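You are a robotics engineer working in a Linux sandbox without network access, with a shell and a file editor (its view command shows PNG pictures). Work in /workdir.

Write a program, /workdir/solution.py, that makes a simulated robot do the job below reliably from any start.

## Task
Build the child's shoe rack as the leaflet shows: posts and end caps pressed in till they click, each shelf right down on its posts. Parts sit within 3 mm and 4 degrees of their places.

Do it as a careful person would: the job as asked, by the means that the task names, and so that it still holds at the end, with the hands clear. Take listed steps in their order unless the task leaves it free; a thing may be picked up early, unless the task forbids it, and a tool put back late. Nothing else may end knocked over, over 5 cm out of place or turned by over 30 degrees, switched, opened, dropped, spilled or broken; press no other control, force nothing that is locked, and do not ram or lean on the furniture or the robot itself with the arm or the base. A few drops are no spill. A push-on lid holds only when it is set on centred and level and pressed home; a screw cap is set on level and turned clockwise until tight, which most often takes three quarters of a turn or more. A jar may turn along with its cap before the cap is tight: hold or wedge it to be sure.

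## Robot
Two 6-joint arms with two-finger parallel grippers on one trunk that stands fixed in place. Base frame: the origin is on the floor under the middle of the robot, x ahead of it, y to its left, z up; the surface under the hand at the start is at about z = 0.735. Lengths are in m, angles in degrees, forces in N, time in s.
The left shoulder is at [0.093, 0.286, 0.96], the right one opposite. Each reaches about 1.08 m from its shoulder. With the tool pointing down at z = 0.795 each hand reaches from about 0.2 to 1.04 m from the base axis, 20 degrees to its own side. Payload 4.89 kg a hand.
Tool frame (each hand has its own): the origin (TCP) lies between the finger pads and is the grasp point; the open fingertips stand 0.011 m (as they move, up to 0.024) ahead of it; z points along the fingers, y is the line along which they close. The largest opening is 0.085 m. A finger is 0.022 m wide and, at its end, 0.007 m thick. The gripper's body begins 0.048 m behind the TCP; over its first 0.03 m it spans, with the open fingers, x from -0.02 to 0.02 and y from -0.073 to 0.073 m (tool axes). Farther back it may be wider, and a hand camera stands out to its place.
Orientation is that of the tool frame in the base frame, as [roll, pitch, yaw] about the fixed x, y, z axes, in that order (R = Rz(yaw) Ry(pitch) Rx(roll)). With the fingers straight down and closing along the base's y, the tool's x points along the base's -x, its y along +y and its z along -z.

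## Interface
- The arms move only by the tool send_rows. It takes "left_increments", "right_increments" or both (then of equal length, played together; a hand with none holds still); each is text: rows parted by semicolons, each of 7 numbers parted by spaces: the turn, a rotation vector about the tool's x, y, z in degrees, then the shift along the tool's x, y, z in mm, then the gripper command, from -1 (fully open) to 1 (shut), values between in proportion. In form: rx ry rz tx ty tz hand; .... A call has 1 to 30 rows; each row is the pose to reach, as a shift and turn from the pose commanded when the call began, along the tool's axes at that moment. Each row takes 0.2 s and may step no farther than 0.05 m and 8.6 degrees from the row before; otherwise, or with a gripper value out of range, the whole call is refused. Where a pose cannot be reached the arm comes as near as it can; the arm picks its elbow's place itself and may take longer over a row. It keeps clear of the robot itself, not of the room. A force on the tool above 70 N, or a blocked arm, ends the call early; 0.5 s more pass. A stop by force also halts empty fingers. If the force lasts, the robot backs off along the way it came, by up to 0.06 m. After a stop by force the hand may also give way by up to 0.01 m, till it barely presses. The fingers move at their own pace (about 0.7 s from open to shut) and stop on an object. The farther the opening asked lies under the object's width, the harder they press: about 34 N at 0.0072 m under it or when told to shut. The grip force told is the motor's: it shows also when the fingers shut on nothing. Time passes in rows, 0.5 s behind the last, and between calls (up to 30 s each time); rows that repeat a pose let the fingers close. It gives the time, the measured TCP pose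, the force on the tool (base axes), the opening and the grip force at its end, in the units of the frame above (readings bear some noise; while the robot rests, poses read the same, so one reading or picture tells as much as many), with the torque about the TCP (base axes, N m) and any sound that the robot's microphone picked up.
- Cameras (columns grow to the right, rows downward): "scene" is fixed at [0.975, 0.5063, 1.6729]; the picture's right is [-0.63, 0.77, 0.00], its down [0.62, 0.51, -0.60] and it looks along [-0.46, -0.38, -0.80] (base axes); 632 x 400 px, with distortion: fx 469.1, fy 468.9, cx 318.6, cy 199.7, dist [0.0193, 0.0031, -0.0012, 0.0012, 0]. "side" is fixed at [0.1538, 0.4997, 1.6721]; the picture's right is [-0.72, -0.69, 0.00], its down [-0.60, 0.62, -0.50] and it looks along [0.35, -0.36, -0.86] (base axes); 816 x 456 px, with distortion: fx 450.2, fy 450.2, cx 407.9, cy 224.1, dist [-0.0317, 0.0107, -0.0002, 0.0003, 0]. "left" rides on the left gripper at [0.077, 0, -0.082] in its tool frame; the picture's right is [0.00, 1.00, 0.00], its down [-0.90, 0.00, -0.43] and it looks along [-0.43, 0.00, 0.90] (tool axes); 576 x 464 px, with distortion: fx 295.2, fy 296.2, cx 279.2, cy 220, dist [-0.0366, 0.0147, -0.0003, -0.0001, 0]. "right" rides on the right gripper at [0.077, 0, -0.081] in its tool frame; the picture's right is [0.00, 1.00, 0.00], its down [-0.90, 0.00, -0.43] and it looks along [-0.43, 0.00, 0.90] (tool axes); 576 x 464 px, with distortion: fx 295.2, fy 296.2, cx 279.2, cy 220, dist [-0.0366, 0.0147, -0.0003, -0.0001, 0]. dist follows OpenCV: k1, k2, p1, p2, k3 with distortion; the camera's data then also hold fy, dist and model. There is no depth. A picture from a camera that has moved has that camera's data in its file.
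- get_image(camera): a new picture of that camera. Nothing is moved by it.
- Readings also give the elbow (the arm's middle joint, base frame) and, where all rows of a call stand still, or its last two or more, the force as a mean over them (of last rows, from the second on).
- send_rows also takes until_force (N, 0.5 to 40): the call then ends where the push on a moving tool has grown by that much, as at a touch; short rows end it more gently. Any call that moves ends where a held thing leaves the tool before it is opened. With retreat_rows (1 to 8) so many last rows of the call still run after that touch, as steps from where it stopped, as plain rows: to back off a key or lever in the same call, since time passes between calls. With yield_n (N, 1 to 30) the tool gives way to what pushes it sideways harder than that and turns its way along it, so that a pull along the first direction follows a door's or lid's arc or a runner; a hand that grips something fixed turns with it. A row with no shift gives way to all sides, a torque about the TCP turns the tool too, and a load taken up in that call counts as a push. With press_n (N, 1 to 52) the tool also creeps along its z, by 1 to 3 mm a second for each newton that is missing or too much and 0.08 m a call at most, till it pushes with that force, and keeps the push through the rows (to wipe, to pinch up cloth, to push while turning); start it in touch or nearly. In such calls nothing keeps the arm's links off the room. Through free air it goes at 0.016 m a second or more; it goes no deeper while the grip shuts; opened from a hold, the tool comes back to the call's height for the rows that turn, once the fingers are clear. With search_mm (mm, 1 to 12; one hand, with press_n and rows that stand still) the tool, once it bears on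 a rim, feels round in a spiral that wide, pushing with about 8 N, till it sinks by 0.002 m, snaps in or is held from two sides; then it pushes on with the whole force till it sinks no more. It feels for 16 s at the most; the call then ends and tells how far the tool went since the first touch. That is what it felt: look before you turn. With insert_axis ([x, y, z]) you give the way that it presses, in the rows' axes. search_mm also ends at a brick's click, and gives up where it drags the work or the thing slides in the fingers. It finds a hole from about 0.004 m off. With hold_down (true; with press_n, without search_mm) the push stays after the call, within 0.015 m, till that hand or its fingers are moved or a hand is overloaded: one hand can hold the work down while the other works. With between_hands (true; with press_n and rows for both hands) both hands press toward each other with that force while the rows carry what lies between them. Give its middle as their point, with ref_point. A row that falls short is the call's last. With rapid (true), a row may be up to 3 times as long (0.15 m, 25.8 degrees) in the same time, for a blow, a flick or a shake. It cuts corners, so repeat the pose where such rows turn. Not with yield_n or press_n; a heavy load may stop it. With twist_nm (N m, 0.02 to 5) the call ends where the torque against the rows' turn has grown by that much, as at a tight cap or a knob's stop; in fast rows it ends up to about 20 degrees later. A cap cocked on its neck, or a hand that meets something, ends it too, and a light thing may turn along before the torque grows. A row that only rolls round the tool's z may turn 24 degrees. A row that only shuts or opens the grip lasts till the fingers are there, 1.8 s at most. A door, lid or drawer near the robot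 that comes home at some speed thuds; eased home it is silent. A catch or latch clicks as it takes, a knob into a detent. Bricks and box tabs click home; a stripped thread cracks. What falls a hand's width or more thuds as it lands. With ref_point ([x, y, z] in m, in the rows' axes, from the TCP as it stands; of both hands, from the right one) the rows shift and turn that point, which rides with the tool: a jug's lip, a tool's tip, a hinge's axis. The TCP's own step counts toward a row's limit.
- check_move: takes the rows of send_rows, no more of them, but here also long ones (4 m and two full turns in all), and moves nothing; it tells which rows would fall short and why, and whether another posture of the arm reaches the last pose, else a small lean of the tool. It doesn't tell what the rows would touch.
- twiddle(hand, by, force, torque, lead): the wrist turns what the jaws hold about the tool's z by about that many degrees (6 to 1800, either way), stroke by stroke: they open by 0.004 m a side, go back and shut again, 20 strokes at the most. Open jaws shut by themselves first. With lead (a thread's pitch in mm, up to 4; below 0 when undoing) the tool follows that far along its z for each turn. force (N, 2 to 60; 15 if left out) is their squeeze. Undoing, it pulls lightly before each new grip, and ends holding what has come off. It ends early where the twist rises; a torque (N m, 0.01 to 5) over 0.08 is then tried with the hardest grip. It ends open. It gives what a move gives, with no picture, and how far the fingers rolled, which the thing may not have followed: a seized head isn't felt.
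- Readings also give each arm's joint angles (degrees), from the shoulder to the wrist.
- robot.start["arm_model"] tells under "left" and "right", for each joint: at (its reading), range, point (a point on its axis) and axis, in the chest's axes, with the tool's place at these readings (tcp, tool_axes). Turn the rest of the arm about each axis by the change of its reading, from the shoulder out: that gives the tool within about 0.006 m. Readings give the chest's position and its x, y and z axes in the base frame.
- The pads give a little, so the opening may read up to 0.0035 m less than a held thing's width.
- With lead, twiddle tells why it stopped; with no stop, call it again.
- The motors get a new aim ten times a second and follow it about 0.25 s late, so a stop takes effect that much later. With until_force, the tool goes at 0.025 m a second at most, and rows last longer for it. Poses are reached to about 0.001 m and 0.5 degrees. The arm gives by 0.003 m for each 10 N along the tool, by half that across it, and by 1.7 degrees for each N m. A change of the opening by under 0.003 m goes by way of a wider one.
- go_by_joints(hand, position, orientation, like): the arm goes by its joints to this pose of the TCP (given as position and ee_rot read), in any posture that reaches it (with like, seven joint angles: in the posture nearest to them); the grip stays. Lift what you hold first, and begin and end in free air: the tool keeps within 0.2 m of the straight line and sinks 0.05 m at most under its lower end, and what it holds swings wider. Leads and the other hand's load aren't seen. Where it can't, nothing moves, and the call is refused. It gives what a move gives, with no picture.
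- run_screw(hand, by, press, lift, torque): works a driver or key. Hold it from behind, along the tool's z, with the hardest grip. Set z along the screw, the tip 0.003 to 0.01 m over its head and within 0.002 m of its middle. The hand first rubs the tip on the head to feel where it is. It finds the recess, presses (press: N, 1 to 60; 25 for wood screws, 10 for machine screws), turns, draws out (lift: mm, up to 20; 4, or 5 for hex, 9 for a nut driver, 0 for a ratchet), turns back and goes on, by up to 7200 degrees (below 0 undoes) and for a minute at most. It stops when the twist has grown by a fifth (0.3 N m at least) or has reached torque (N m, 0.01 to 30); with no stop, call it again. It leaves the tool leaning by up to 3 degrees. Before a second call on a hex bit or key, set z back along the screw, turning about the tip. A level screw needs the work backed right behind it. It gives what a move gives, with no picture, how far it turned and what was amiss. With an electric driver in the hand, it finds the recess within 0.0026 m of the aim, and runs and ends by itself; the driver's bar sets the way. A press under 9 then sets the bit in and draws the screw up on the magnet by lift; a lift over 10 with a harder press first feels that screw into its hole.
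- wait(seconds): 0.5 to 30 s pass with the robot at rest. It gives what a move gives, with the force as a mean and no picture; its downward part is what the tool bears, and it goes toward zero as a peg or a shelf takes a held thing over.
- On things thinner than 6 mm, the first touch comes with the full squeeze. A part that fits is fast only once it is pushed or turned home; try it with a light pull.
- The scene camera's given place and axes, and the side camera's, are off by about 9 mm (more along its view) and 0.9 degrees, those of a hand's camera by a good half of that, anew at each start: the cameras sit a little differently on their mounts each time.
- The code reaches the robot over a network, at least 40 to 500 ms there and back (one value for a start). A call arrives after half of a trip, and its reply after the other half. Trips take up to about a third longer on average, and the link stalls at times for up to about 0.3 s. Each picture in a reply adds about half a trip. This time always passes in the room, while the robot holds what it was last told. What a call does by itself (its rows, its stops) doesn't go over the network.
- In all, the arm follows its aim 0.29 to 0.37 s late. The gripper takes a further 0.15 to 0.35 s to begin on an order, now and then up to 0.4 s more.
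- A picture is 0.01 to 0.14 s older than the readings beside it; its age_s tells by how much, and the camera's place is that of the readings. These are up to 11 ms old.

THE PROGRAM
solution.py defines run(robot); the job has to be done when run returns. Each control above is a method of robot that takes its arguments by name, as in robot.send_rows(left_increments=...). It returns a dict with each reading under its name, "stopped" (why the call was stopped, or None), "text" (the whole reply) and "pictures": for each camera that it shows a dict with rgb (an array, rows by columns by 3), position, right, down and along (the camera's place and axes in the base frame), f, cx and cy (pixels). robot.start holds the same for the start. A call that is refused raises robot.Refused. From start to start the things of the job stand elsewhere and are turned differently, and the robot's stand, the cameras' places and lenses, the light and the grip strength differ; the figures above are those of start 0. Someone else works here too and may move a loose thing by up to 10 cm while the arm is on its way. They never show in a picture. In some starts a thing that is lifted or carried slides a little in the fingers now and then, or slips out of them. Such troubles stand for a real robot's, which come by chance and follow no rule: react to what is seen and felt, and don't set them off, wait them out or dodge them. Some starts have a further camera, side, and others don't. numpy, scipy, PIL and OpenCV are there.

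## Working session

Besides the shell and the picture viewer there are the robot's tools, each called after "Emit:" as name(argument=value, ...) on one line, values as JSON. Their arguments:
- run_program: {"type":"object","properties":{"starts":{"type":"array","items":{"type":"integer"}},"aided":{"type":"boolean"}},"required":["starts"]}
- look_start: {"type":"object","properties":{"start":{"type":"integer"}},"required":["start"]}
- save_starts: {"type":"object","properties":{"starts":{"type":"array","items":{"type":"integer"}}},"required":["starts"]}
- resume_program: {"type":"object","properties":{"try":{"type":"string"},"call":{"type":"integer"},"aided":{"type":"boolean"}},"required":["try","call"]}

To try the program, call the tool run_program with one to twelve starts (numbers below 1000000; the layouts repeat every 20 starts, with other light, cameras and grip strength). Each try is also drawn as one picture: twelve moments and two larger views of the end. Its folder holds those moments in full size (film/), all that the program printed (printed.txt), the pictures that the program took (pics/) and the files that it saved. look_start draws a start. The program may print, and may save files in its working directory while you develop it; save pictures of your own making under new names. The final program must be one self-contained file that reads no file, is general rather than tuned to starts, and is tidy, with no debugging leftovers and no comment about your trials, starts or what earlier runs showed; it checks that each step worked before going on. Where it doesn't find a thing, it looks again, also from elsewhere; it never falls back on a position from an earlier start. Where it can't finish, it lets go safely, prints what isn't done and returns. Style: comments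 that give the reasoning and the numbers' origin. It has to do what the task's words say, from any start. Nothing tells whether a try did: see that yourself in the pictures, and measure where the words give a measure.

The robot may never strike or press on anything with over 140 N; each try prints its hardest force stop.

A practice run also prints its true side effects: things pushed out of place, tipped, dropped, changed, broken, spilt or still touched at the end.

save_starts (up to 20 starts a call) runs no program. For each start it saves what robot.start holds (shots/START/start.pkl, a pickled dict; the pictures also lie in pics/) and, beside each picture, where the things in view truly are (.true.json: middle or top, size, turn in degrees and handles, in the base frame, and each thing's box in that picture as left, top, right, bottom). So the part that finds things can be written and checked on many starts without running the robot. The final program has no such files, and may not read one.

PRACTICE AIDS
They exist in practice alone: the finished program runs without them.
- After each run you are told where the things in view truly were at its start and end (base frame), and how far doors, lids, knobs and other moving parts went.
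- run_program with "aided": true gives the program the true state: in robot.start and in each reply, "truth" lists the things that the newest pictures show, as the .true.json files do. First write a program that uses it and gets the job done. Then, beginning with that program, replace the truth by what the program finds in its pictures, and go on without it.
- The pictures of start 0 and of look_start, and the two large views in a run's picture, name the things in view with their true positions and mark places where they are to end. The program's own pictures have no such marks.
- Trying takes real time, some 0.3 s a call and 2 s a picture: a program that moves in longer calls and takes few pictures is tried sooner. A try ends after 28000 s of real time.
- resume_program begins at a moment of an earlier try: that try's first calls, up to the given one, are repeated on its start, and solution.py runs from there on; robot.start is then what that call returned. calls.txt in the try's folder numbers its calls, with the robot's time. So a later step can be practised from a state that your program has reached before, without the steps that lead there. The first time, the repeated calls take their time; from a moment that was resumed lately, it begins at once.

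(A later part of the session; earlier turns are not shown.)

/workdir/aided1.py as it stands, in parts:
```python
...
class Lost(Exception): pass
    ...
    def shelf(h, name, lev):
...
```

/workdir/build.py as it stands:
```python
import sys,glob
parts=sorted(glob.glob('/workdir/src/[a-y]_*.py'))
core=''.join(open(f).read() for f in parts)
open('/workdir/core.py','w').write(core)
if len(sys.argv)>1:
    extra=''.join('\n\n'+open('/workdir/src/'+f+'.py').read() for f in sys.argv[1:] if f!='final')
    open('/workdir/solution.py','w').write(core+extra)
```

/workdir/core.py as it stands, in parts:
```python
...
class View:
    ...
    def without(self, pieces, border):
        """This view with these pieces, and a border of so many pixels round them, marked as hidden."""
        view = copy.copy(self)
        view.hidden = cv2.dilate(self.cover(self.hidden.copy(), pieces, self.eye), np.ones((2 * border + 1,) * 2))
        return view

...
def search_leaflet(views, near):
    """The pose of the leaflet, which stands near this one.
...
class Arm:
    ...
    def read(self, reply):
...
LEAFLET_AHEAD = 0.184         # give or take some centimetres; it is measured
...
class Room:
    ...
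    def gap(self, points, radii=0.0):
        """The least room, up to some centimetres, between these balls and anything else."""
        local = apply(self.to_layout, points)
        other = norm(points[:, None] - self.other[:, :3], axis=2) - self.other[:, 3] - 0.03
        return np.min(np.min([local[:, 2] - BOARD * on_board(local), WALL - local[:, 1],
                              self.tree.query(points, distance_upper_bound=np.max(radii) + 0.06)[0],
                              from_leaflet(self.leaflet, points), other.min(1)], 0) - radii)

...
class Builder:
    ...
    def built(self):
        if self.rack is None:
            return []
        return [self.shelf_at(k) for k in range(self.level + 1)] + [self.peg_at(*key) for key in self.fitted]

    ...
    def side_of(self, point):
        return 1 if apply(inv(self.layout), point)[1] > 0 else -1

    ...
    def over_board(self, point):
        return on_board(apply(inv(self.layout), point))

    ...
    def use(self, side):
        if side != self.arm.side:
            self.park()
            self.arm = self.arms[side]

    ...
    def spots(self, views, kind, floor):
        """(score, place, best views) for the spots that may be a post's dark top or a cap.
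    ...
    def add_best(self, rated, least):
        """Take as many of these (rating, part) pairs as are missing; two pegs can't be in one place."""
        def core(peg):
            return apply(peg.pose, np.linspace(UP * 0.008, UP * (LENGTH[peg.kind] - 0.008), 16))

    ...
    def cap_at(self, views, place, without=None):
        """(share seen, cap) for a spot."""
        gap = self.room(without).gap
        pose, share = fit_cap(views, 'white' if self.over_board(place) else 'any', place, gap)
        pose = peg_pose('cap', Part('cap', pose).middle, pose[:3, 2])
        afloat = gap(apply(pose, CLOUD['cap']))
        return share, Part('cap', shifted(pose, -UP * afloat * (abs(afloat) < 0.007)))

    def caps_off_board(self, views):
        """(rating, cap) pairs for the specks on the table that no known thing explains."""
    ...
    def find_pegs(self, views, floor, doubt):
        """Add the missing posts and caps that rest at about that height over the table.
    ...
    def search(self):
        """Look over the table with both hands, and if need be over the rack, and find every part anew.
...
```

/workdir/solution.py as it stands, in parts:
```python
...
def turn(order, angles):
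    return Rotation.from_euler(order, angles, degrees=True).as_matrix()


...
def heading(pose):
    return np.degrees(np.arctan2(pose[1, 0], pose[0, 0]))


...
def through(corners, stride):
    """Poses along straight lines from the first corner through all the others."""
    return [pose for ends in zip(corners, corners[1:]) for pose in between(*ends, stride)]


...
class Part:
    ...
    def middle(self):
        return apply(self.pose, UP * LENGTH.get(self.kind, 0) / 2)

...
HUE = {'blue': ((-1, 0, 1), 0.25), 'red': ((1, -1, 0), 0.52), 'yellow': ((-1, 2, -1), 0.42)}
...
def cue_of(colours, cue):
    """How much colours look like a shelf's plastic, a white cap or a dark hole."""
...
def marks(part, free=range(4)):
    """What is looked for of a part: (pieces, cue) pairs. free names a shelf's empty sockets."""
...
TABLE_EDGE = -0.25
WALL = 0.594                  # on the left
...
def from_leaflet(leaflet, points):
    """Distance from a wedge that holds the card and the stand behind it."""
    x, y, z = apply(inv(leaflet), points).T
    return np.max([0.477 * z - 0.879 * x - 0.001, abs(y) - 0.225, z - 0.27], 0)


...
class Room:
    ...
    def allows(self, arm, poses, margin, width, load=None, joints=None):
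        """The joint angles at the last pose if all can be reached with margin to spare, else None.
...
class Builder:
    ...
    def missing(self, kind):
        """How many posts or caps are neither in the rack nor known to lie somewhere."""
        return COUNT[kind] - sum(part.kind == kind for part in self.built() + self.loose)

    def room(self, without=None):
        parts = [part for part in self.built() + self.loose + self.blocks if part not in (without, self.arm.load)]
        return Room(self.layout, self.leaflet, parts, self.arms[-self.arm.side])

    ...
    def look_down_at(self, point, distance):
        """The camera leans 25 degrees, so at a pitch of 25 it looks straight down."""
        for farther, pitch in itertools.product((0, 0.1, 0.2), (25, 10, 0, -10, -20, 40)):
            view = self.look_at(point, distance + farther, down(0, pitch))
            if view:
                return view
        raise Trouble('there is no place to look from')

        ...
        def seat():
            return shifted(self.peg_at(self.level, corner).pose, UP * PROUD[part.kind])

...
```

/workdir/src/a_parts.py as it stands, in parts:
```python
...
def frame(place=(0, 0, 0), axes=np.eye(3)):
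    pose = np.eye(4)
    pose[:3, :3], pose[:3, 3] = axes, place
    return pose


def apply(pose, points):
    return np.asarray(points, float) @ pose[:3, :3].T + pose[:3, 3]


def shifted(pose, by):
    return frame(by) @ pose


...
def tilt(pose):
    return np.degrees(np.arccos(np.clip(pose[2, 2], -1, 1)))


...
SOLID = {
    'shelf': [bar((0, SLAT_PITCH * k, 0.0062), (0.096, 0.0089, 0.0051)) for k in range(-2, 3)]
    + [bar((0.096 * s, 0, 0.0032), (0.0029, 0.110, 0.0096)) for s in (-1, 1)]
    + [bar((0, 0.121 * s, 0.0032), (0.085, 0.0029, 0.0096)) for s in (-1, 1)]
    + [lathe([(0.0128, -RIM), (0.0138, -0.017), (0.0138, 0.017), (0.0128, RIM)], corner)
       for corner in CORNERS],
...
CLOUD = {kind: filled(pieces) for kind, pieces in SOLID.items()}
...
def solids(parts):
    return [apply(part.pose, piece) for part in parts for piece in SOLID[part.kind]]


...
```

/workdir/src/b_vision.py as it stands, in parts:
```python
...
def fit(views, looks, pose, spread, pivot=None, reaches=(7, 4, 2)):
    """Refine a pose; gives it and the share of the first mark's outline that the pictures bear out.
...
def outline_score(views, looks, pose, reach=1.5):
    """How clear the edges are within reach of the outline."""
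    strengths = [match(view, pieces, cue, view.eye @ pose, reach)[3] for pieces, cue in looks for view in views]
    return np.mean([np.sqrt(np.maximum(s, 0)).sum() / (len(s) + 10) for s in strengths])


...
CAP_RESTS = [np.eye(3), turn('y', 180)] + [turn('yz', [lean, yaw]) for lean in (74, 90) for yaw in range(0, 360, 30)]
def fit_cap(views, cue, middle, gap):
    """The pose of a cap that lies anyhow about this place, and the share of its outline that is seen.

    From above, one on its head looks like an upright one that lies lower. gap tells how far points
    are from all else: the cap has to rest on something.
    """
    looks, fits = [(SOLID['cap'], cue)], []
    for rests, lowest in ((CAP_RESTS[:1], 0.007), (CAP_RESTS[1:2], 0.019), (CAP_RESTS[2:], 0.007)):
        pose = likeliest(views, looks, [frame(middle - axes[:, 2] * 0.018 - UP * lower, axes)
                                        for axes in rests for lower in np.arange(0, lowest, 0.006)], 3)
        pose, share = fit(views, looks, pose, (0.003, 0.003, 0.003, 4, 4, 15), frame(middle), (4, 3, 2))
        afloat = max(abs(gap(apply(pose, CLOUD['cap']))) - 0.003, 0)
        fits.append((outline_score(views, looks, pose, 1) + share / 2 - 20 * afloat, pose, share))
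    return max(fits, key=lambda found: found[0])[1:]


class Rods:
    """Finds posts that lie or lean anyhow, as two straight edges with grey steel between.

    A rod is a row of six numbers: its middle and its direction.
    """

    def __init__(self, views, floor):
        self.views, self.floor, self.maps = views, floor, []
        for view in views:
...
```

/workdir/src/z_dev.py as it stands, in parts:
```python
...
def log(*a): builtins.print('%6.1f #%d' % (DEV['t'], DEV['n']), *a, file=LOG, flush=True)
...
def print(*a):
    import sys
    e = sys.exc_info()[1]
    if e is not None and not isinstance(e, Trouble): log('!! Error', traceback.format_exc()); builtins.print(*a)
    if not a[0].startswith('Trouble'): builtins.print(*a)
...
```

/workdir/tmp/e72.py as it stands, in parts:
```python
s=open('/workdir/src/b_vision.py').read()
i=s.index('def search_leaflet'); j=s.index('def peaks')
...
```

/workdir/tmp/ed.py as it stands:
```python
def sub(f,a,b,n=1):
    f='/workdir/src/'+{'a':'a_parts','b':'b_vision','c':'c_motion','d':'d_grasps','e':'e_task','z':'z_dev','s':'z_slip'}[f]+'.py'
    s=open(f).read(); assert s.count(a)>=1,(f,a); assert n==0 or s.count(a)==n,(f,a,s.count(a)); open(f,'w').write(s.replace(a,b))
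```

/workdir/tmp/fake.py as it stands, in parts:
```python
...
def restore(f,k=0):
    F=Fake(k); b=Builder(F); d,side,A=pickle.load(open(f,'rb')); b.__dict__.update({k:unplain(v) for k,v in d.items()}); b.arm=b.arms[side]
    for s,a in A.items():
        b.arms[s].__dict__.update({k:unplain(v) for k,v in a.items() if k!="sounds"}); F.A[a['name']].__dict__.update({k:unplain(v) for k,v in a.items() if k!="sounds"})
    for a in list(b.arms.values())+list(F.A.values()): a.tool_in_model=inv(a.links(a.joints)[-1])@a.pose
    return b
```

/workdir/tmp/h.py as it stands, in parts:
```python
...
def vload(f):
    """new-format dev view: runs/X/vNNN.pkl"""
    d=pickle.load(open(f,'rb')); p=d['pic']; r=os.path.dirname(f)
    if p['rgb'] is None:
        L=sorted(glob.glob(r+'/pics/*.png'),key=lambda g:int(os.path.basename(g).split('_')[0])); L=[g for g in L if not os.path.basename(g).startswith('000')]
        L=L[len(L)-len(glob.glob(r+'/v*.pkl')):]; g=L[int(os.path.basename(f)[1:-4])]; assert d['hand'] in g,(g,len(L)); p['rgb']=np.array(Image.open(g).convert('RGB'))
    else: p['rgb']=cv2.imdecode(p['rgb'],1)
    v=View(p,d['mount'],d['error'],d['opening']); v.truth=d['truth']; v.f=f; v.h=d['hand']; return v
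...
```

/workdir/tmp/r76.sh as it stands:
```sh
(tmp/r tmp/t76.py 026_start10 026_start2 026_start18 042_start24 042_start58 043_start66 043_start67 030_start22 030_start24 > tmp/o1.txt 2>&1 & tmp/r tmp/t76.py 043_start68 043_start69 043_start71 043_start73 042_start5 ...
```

```bash
cd /workdir && cat > tmp/e1.py <<'E'
from ed import sub
s=open('/workdir/src/b_vision.py').read()
old=s[s.index("    looks, fits = [(SOLID['cap'], cue)], []"):s.index("class Rods:")]
sub('b',old,'''    def height(pose):
        return gap(apply(pose, CLOUD['cap']))

    def merit(pose, reach):
        return outline_score(views, looks, pose, reach) - 20 * max(abs(height(pose)) - 0.003, 0)

    # The place is the least sure along the line of sight.
    sight = middle - np.mean([view.place for view in views], 0)
    looks, fits = [(SOLID['cap'], cue)], []
    for rests in (CAP_RESTS[:1], CAP_RESTS[1:2], CAP_RESTS[2:]):
        poses = [frame(middle - axes[:, 2] * 0.018, axes) for axes in rests]
        poses = [shifted(pose, sight * lower / -sight[2]) for pose in poses for lower in (0, 0.006, height(pose))]
        pose = max(poses, key=lambda pose: merit(pose, 3))
        fits.append(fit(views, looks, pose, (0.003, 0.003, 0.003, 4, 4, 15), frame(middle), (4, 3, 2)))
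    return max(fits, key=lambda found: merit(found[0], 1) + found[1] / 2)


''')
E
cp src/b_vision.py tmp/b_vision.bak; tmp/r tmp/e1.py; python3 build.py; time bash tmp/r76.sh
```

```text
026_start10 42 ['e0 t0/0 s0.71', 'e0 t0/0 s0.70'] ghost 0.00
026_start10 86 [] ghost 0.51
043_start66 120 ['e2 t0/0 s0.69'] ghost 0.00
043_start67 127 ['e7 t180/0 s0.50'] ghost 0.00
043_start67 373 ['e4 t180/0 s0.55'] ghost 0.00
5 of 156
043_start68 54 ['e16 t92/0 s0.13'] ghost 0.00
043_start68 388 ['e1 t0/0 s0.68', 'e1 t0/0 s0.59'] ghost 0.00
043_start68 410 ['e1 t0/0 s0.72', 'e1 t0/0 s0.70'] ghost 0.00
043_start68 437 ['e1 t0/0 s0.57'] ghost 0.00
043_start69 54 ['e6 t0/0 s0.71', 'e13 t0/0 s0.22', 'e16 t92/0 s0.10'] ghost 0.00
043_start69 82 ['e8 t0/0 s0.66', 'e13 t92/0 s0.10'] ghost 0.46
043_start69 123 ['e12 t0/0 s0.59', 'e21 t91/0 s0.11'] ghost 0.00
043_start69 208 ['e8 t0/0 s0.73', 'e14 t92/0 s0.11'] ghost 0.44
043_start69 377 ['e0 t0/0 s0.50', 'e2 t0/0 s0.72', 'e0 t0/0 s0.52', 'e20 t74/0 s0.19', 'e12 t88/0 s0.19'] ghost 0.14
043_start69 478 ['e0 t0/0 s0.64'] ghost 0.15
043_start69 541 ['e1 t0/0 s0.71'] ghost 0.00
043_start71 102 ['e7 t0/0 s0.70'] ghost 0.34
043_start71 195 ['e1 t0/0 s0.65'] ghost 0.45
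043_start71 287 ['e0 t0/0 s0.65', 'e0 t0/0 s0.70'] ghost 0.00
043_start71 493 ['e0 t0/0 s0.66', 'e1 t0/0 s0.67', 'e15 t75/0 s0.20'] ghost 0.31
043_start71 604 ['e0 t0/0 s0.68', 'e9 t180/0 s0.50'] ghost 0.00
043_start71 659 ['e1 t0/0 s0.53'] ghost 0.00
043_start73 146 ['e19 t90/0 s0.07'] ghost 0.33
33 of 157
real	2m35.638s
user	4m57.411s
sys	0m5.465s
```

```bash
cd /workdir && (tmp/r tmp/t74.py 039 043 > tmp/o1.txt 2>&1 & tmp/r tmp/t74.py 026 027 > tmp/o2.txt 2>&1; wait); cat tmp/o1.txt tmp/o2.txt | cut -c1-130 | grep -v "FAIL prior e[0-9][0-9][0-9]"; ls tmp/t4[0-9].py tmp/t5[0-9].py | tr '\n' ' '; grep -l "030_start\|'030" tmp/t*.py
```

```text
039_start26 324 ok prior e2 now e1.6 t74/74 | was vs truth [-1.4 -0.2  0.6] tilt 74
039_start26 539 ok prior e1 now e0.9 t74/74 | was vs truth [-0.7  0.1  0.5] tilt 74
039_start26 595 ok prior e2 now e0.7 t180/180 | was vs truth [ 0.2 -0.6  0.2] tilt 180
039_start26 614 ok prior e5 now e1.3 t79/74 | was vs truth [-0.9  0.   0.9] tilt 74
039_start26 680 ok prior e2 now e1.5 t74/74 | was vs truth [-1.4 -0.2  0.6] tilt 74
039_start26 723 FAIL prior e18 now e11.7 t92/74 | was fail
039_start26 774 ok prior e1 now e1.2 t90/90 | was vs truth [ 1.  -0.5  0.4] tilt 90
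039_start26 793 ok prior e1 now e1.0 t73/74 | was vs truth [-0.8  0.3  0.5] tilt 74
039_start26 872 ok prior e1 now e1.0 t74/74 | was vs truth [-0.9  0.2  0.5] tilt 74
043_start67 283 ok prior e12 now e0.7 t0/0 | was fail
043_start69 635 ok prior e0 now e0.5 t180/180 | was vs truth [ 0.4  0.1 -0.3] tilt 180
043_start69 653 ok prior e8 now e0.4 t73/74 | was fail
043_start69 792 ok prior e1 now e0.9 t84/74 | was vs truth [ 0.3 -0.2  0.9] tilt 74
026_start2 454 ok prior e0 now e0.6 t74/74 | was vs truth [ 0.5 -0.2  0.3] tilt 74
tmp/t40.py tmp/t41.py tmp/t42.py tmp/t43.py tmp/t50.py tmp/t51.py tmp/t52.py tmp/t53.py tmp/t54.py tmp/t55.py tmp/t56.py tmp/t57.py tmp/t58.py tmp/t41.py
```

```bash
cd /workdir && cat tmp/t41.py; grep -h CAP runs/030_start22/log.txt | head -5
```

```text
# scattered caps: detection in the surveys, close study, grasp planning
from fake import *
import re
def views(run,ks): return [vload('runs/%s/v%03d.pkl'%(run,k)) for k in ks]
for run in sys.argv[1:]:
    L=open('runs/%s/log.txt'%run).read(); n=int(re.search(r'#(\d+) == scattered',L)[1]); k1=int(re.search(r'surveyed (\d+)',L)[1])
    b=restore('runs/%s/s%03d.pkl'%(run,n)); V=views(run,range(k1-15,k1+1)); t0=time.time()
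    T=[(np.array(m[4].split(),float),int(m[1]),int(m[2]),int(m[3])) for m in re.finditer(r'CAP .* tilt (\d+) views (\d+) (\d+) base (.*)',L)]
    b.first_views=views(run,[6,7,8,9,15,16,17,18]) if run>'030' else []
    for W in (V[:8],V):
        b.loose=[]; b.find_pegs(W,0)
        print(run,len(W),['%d/%d e%d'%(t,tilt(p.pose),norm(p.middle-c)*1e3) if norm(p.middle-c)<.03 else 'MISS' for c,t,_,_ in T for p in [min(b.loose,key=lambda p:norm(p.middle-c))]],'false',sum(min(norm(p.middle-c[0]) for c in T)>.03 for p in b.loose))
        if not b.missing('cap'): break
    for c,t,k0,k2 in T:
        p=min(b.loose,key=lambda p:norm(p.middle-c))
        if norm(p.middle-c)>.03 or k2-k0<2: continue
        share,cap=b.cap_at(views(run,range(k0,k2)),p.middle+p.pose[:3,2]*.003,p); p.pose=cap.pose; b.use(b.side_of(p.middle))
        seat=shifted([b.peg_at(2,k) for k in range(4) if b.side_of(b.peg_at(2,k).middle)==b.arm.side][0].pose,UP*.005)
        r=None if p.fallen else b.plan_grasp(p,seat); r2=r or b.plan_grasp(p,None)
        print('    ',(apply(inv(b.rack),c)*1e3).round(),'study %.2f t%d/%d e%.1f'%(share,t,tilt(p.pose),norm(p.middle-c)*1e3),'direct' if r else 'set out' if r2 else 'NO GRASP', r2 and round(180-tilt(r2[0])),flush=True)
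 489.9 #336 CAP [-68.  260.5  20.9] tilt 74 views 95 99 base 0.534 0.253 0.756
 501.2 #344 CAP [ -7.  230.5  22.9] tilt 0 views 99 103 base 0.595 0.223 0.758
 519.8 #353 CAP [ -55.9 -151.5   22.9] tilt 0 views 103 107 base 0.546 -0.159 0.758
 533.7 #361 CAP [  28.1 -204.5   22.9] tilt 0 views 107 111 base 0.63 -0.212 0.758
```

```bash
cd /workdir && python3 - <<'E'
s=open('tmp/t41.py').read().replace('b.find_pegs(W,0)','b.find_pegs(W,0,0)').replace("b.loose=[]; b.find","b.mistakes=[]; b.loose=[]; b.find")
s=s[:s.index("        seat=shifted")].replace("; b.use(b.side_of(p.middle))","")+"        print('   study %.2f t%d/%d e%.1f'%(share,t,tilt(p.pose),norm(p.middle-c)*1e3),end='')\n    print()\n"
open('tmp/t77.py','w').write(s)
E
(tmp/r tmp/t77.py 030_start22 030_start24 030_start25 > tmp/o1.txt 2>&1 & tmp/r tmp/t77.py 030_start26 030_start28 030_start32 > tmp/o2.txt 2>&1; wait); cat tmp/o1.txt tmp/o2.txt | cut -c1-150
```

```text
030_start22 8 ['74/73 e0', '0/0 e0', '0/0 e2', 'MISS'] false 1
   study 0.98 t74/73 e0.6   study 0.94 t0/0 e0.5   study 0.84 t0/0 e1.4
030_start24 8 ['0/0 e0', 'MISS', 'MISS', '0/0 e1'] false 0
030_start24 16 ['0/0 e0', '0/0 e0', 'MISS', '0/0 e1'] false 0
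   study 0.92 t0/0 e0.8   study 0.86 t0/0 e0.7   study 0.93 t0/0 e1.1
030_start25 8 ['MISS', '0/0 e0', '0/0 e2', 'MISS'] false 0
030_start25 16 ['0/0 e0', '0/0 e0', '0/0 e1', '74/73 e1'] false 0
   study 0.90 t0/0 e1.0   study 0.86 t0/0 e0.9   study 0.91 t74/72 e1.3
030_start26 8 ['MISS', '0/0 e1', 'MISS', '74/73 e1'] false 0
030_start26 16 ['180/180 e2', '0/0 e1', '74/75 e2', '74/82 e2'] false 0
   study 0.85 t180/180 e0.9   study 0.86 t0/0 e0.6   study 0.82 t74/75 e1.6   study 0.98 t74/74 e0.9
030_start28 8 ['180/180 e1', '74/75 e1', '0/0 e1', 'MISS'] false 1
   study 0.92 t180/180 e0.9   study 0.97 t74/74 e0.9   study 0.94 t0/0 e1.5
030_start32 8 ['MISS', '180/180 e0', '0/0 e1', 'MISS'] false 0
030_start32 16 ['0/0 e1', '180/180 e1', '0/0 e1', '0/0 e1'] false 0
   study 0.90 t0/0 e0.9   study 0.88 t180/180 e1.1   study 0.90 t0/0 e1.3   study 0.96 t0/0 e1.6
```

```bash
cd /workdir && cat > tmp/t78.py <<'E'
from fake import *
import re
def views(run,ks): return [vload('runs/%s/v%03d.pkl'%(run,k)) for k in ks]
for run in sys.argv[1:]:
    L=open('runs/%s/log.txt'%run).read(); n=int(re.search(r'#(\d+) == scattered',L)[1]); k1=int(re.search(r'surveyed (\d+)',L)[1])
    b=restore('runs/%s/s%03d.pkl'%(run,n)); V=views(run,range(k1-15,k1+1)); b.mistakes=[]
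    T=[(np.array(m[4].split(),float),int(m[1])) for m in re.finditer(r'CAP .* tilt (\d+) views (\d+) (\d+) base (.*)',L)]
    b.first_views=views(run,[6,7,8,9,15,16,17,18]); b0=restore('runs/%s/s%03d.pkl'%(run,int(re.search(r'#(\d+) +found',L)[1])))
    b.leaflet=search_leaflet([v.without(solids(b0.built()+b0.loose+b0.blocks),8) for v in b.first_views],b.layout@frame((LEAFLET_AHEAD,0,0)))
    print(run,[(apply(inv(b.layout),c)*1e3).round().tolist() for c,_ in T])
    for W in (V[:8],V):
        b.loose=[]; R=[b.cap_at(best,place) for _,place,best in b.spots(W,'cap',0) if b.over_board(place)]; b.add_best(R,.72)
        for nm,R in (('on',R),('off',b.caps_off_board(W))):
            print('  ',len(W),nm,*['%.2f%s'%(s,'T%d'%np.argmin(d) if min(d)<.015 else str((apply(inv(b.layout),p.middle)*1e3).round().astype(int).tolist())) for s,p in sorted(R,key=lambda r:-r[0])[:7] for d in [[norm(p.middle-c) for c,_ in T]] if s>.4])
E
(tmp/r tmp/t78.py 030_start22 030_start24 030_start25 > tmp/o1.txt 2>&1 & tmp/r tmp/t78.py 030_start26 030_start28 030_start32 > tmp/o2.txt 2>&1; wait); cat tmp/o1.txt tmp/o2.txt | cut -c1-170
```

```text
030_start22 [[-68.0, 260.0, 21.0], [-7.0, 231.0, 23.0], [-56.0, -152.0, 23.0], [28.0, -204.0, 23.0]]
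   8 on 0.97T0 0.72T2 0.59T1 0.53T3 0.43T0
   8 off
   16 on 0.93T0 0.87T2 0.87T3 0.80T0 0.74T1 0.62T0
   16 off
030_start24 [[-177.0, 358.0, 23.0], [12.0, 227.0, 23.0], [94.0, -120.0, 348.0], [-49.0, -173.0, 23.0]]
   8 on 0.92T0 0.90T0 0.58T3
   8 off
   16 on 0.94T3 0.92T0 0.91T0 0.75T3 0.73T1
   16 off
030_start25 [[1.0, 229.0, 23.0], [-176.0, 30.0, 23.0], [53.0, -62.0, 37.0], [-82.0, -158.0, 21.0]]
   8 on 0.83T1 0.59T2 0.58T0 0.55T2 0.43T0
   8 off
   16 on 0.91T1 0.84T3 0.78T0 0.64T0 0.61T2 0.53T2
   16 off 0.41[213, -599, 15]
030_start26 [[34.0, 234.0, 23.0], [78.0, 155.0, 23.0], [61.0, -160.0, 21.0], [30.0, -270.0, 21.0]]
   8 on 0.86T3 0.59T1 0.58T3 0.57T0 0.52T3 0.48[56, -164, 36] 0.44T3
   8 off
   16 on 0.92T3 0.90T3 0.89T2 0.78T1 0.71T0 0.49T3 0.43[56, -172, 42]
   16 off
030_start28 [[9.0, 283.0, 23.0], [-4.0, 248.0, 21.0], [-66.0, -140.0, 23.0], [-28.0, -144.0, 22.0]]
   8 on 0.78T0 0.76T1 0.76T1 0.64T2
   8 off
   16 on 0.97T1 0.88T2 0.80T0 0.78T2 0.53T3 0.45T1
   16 off
030_start32 [[-2.0, 229.0, 23.0], [-68.0, 228.0, 23.0], [-185.0, -32.0, 23.0], [7.0, -220.0, 23.0]]
   8 on 0.82T2 0.70T1 0.58T3 0.51T0
   8 off
   16 on 0.90T1 0.87T2 0.84T3 0.78T0
   16 off
```

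```bash
cd /workdir; awk 'length>120 {print FILENAME":"FNR": "$0}' src/[a-e]_*.py; python3 - <<'E'
import ast,re
s=open('/workdir/core.py').read(); t=ast.parse(s)
names=set()
for n in ast.walk(t):
    if isinstance(n,(ast.FunctionDef,ast.ClassDef)): names.add(n.name)
    if isinstance(n,ast.Name) and isinstance(n.ctx,ast.Store): names.add(n.id)
    if isinstance(n,ast.alias): names.add(n.asname or n.name)
    if isinstance(n,ast.Attribute) and isinstance(n.ctx,ast.Store): names.add(n.attr)
print([n for n in names if len(re.findall(r'\b'+re.escape(n)+r'\b',s))<2])
# unused locals / args
for f in ast.walk(t):
    if isinstance(f,ast.FunctionDef):
        st={n.id for n in ast.walk(f) if isinstance(n,ast.Name) and isinstance(n.ctx,ast.Store)}|{a.arg for a in f.args.args}
        ld={n.id for n in ast.walk(f) if isinstance(n,ast.Name) and isinstance(n.ctx,ast.Load)}
        if st-ld-{'_'}: print(f.name,st-ld-{'_'})
E
```

```text
src/b_vision.py:412:             steps = np.array([np.r_[0.02 * sight, 0, 0, 0], np.r_[0.012 * rod[3:], 0, 0, 0], np.r_[0.001 * side, 0, 0, 0],
src/e_task.py:83:         return (local[..., 0] > TABLE_EDGE + 0.025) & (abs(local[..., 1]) < WALL) & (from_leaflet(self.leaflet, points) > 0.003)
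src/e_task.py:226:         views = sorted(views, key=lambda view: -np.sum((cue_of(view.rgb, shelf.name) > HUE[shelf.name][1]) > view.hidden))[:5]
src/e_task.py:262:             if rating > least and self.missing(part.kind) and all(cdist(core(part), other).min() > 0.013 for other in others):
src/e_task.py:327:         aside = turn('z', 137 * self.setbacks)[:, 0] * 0.035 * (self.setbacks > 1)   # the same views would tell the same
src/e_task.py:366:         self.leaflet = search_leaflet([view.without(kit, 8) for view in views], self.layout @ frame((LEAFLET_AHEAD, 0, 0)))
src/e_task.py:576:             if x < -0.05 and room.allows(arm, through([arm.pose] + corners, 0.02), 0.003, arm.opening, load) is not None:
src/e_task.py:699:         bearings = sorted(range(0, 360, 30), key=lambda bearing: -room.gap(cloud + turn('z', bearing) @ (0.008, 0, 0.02)))
src/e_task.py:700:         for bearing, behind, roll, flip in itertools.product(bearings[:4], (0.006, 0.002, -0.003), (0, 20, -20, 40, -40), (0, 180)):
src/e_task.py:804:             part.pose, share = fit([self.look_down_at(seat.middle, 0.22)], marks(seat), part.pose, (0.003, 0.003, 0.005, 2, 2, 1))
[]
locate_shelf {'self'}
```

```bash
cd /workdir && cat > tmp/e1.py <<'E'
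from ed import sub
sub('a','''last look tell whether it is home. A part that has fallen is searched for, set
upright and fitted like any other.

Lengths are in m, angles in degrees, forces in N. A pose is a 4 x 4 matrix.
''','''last look tell whether it is home. A part that has fallen is searched for, drawn
into the open, turned upright (from hand to hand if need be) and fitted like any other.

Lengths are in m, angles in degrees, forces in N. A pose is a 4 x 4 matrix. Sizes of
the robot come from its description, those of the kit and the workplace from calibrated
pictures; where they stand is measured anew each time.
''')
sub('a','''# Sizes are those of the kit, measured from calibrated pictures. A shelf's origin is
# its middle, with x along the slats; that of a peg (post or cap) is the middle of
# its foot, with z along it.
''','''# A shelf's origin is its middle, with x along the slats; that of a peg (post or cap)
# is the middle of its foot, with z along it.
''')
sub('b','''    spread says how far it may shift (m) along and turn (degrees) about the axes of pivot.
''','''    spread says how far it may shift (m) along and turn (degrees) about the axes of pivot.
    A part in plain view reaches a share of 0.8, a wrong place hardly 0.5. The callers' bounds
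    lie between, and lower only where much of the part is hidden and its place is well known.
''')
sub('b','''            steps = np.array([np.r_[0.02 * sight, 0, 0, 0], np.r_[0.012 * rod[3:], 0, 0, 0], np.r_[0.001 * side, 0, 0, 0],
                              np.r_[0, 0, 0, 0.3 * sight], np.r_[0, 0, 0, 0.02 * side]])
''','''            steps = np.array([np.r_[shift, 0, 0, 0] for shift in (0.02 * sight, 0.012 * rod[3:], 0.001 * side)]
                             + [np.r_[0, 0, 0, slope] for slope in (0.3 * sight, 0.02 * side)])
''')
sub('e','''        return (local[..., 0] > TABLE_EDGE + 0.025) & (abs(local[..., 1]) < WALL) & (from_leaflet(self.leaflet, points) > 0.003)
''','''        return ((local[..., 0] > TABLE_EDGE + 0.025) & (abs(local[..., 1]) < WALL)
                & (from_leaflet(self.leaflet, points) > 0.003))
''')
sub('e','''        shelf.pose = frame((*shelf.middle[:2], self.rack[2, 3]), turn('z', heading(shelf.pose)))
        views = sorted(views, key=lambda view: -np.sum((cue_of(view.rgb, shelf.name) > HUE[shelf.name][1]) > view.hidden))[:5]
''','''        shelf.pose = frame((*shelf.middle[:2], self.rack[2, 3]), turn('z', heading(shelf.pose)))
        views = sorted(views, key=lambda view: -colour_mask(view, shelf.name).sum())[:5]
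''')
sub('b','''def search_fallen_shelf(''','''def colour_mask(view, colour):
    return np.float32(cue_of(view.rgb, colour) > HUE[colour][1]) * (1 - view.hidden)


def search_fallen_shelf(''')
sub('b','''    masks = [np.float32(cue_of(view.rgb, colour) > HUE[colour][1]) * (1 - view.hidden) for view in views]
''','''    masks = [colour_mask(view, colour) for view in views]
''')
sub('e','''            others = [core(other) for other in self.built() + self.loose if other.kind != 'shelf']
            if rating > least and self.missing(part.kind) and all(cdist(core(part), other).min() > 0.013 for other in others):
''','''            alone = all(cdist(core(part), core(other)).min() > 0.013   # a peg's width, less the errors of two
                        for other in self.built() + self.loose if other.kind != 'shelf')
            if rating > least and alone and self.missing(part.kind):
''')
sub('e','''        aside = turn('z', 137 * self.setbacks)[:, 0] * 0.035 * (self.setbacks > 1)   # the same views would tell the same
''','''        # The same views would tell the same again; turned by the golden angle, the offset never repeats.
        aside = turn('z', 137 * self.setbacks)[:, 0] * 0.035 * (self.setbacks > 1)
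''')
sub('e','''        self.leaflet = search_leaflet([view.without(kit, 8) for view in views], self.layout @ frame((LEAFLET_AHEAD, 0, 0)))
''','''        self.leaflet = search_leaflet([view.without(kit, 8) for view in views],
                                      self.layout @ frame((LEAFLET_AHEAD, 0, 0)))
''')
sub('e','''            if x < -0.05 and room.allows(arm, through([arm.pose] + corners, 0.02), 0.003, arm.opening, load) is not None:
''','''            way = through([arm.pose] + corners, 0.02)
            if x < -0.05 and room.allows(arm, way, 0.003, arm.opening, load) is not None:
''')
sub('e','''        bend, end = side * np.maximum((0.13, 0.23), side * y)
''','''        bend, end = side * np.maximum((0.13, 0.23), side * y)   # level with the rack's end, and a hand beyond it
''')
sub('e','''        bearings = sorted(range(0, 360, 30), key=lambda bearing: -room.gap(cloud + turn('z', bearing) @ (0.008, 0, 0.02)))
        for bearing, behind, roll, flip in itertools.product(bearings[:4], (0.006, 0.002, -0.003), (0, 20, -20, 40, -40), (0, 180)):
''','''        bearings = sorted(range(0, 360, 30), key=lambda angle: -room.gap(cloud + turn('z', angle) @ (0.008, 0, 0.02)))
        strokes = itertools.product(bearings[:4], (0.006, 0.002, -0.003), (0, 20, -20, 40, -40), (0, 180))
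        for bearing, behind, roll, flip in strokes:
''')
sub('e','''            part.pose, share = fit([self.look_down_at(seat.middle, 0.22)], marks(seat), part.pose, (0.003, 0.003, 0.005, 2, 2, 1))
''','''            view = self.look_down_at(seat.middle, 0.22)
            part.pose, share = fit([view], marks(seat), part.pose, (0.003, 0.003, 0.005, 2, 2, 1))
''')
sub('e','''            if corners[:, 2].max() - seat.middle[2] < 0.0025:
''','''            if corners[:, 2].max() - seat.middle[2] < 0.0025:   # the task allows 0.003
''')
sub('e','0.0244','TIP',0)
sub('c','''WRIST = 0.242 ''','''TIP = 0.0244    # how far the shut fingertips stand before the TCP
WRIST = 0.242 ''')
E
tmp/r tmp/e1.py; python3 build.py final; awk 'length>120 {print FILENAME":"FNR": "$0}' solution.py; grep -n "TIP\b" solution.py; python3 -c "import solution"; wc solution.py; grep -n -i -E "trial|start [0-9]|earlier|run[s ]|debug|TODO" solution.py
```

```text
694:TIP = 0.0244    # how far the shut fingertips stand before the TCP
1671:        tip = frame(point + UP * TIP, down())
1700:            start = frame(top - way * behind - axes @ (0, -0.007 * np.sign(axes[2, 1].round(3)), TIP), axes)
 1875 12748 98749 solution.py
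595:        run = pixels[2, :, 13] - pixels[2, :, 0]
596:        c, s = (run / (norm(run, axis=1, keepdims=True) + 1e-6)).T[..., None]
615:        """Level rods at that height through the grey pixels at which edges run one way, best first."""
```

```bash
cd /workdir && cp solution.py tmp/sol_045.py
```

```text
(no output)
```

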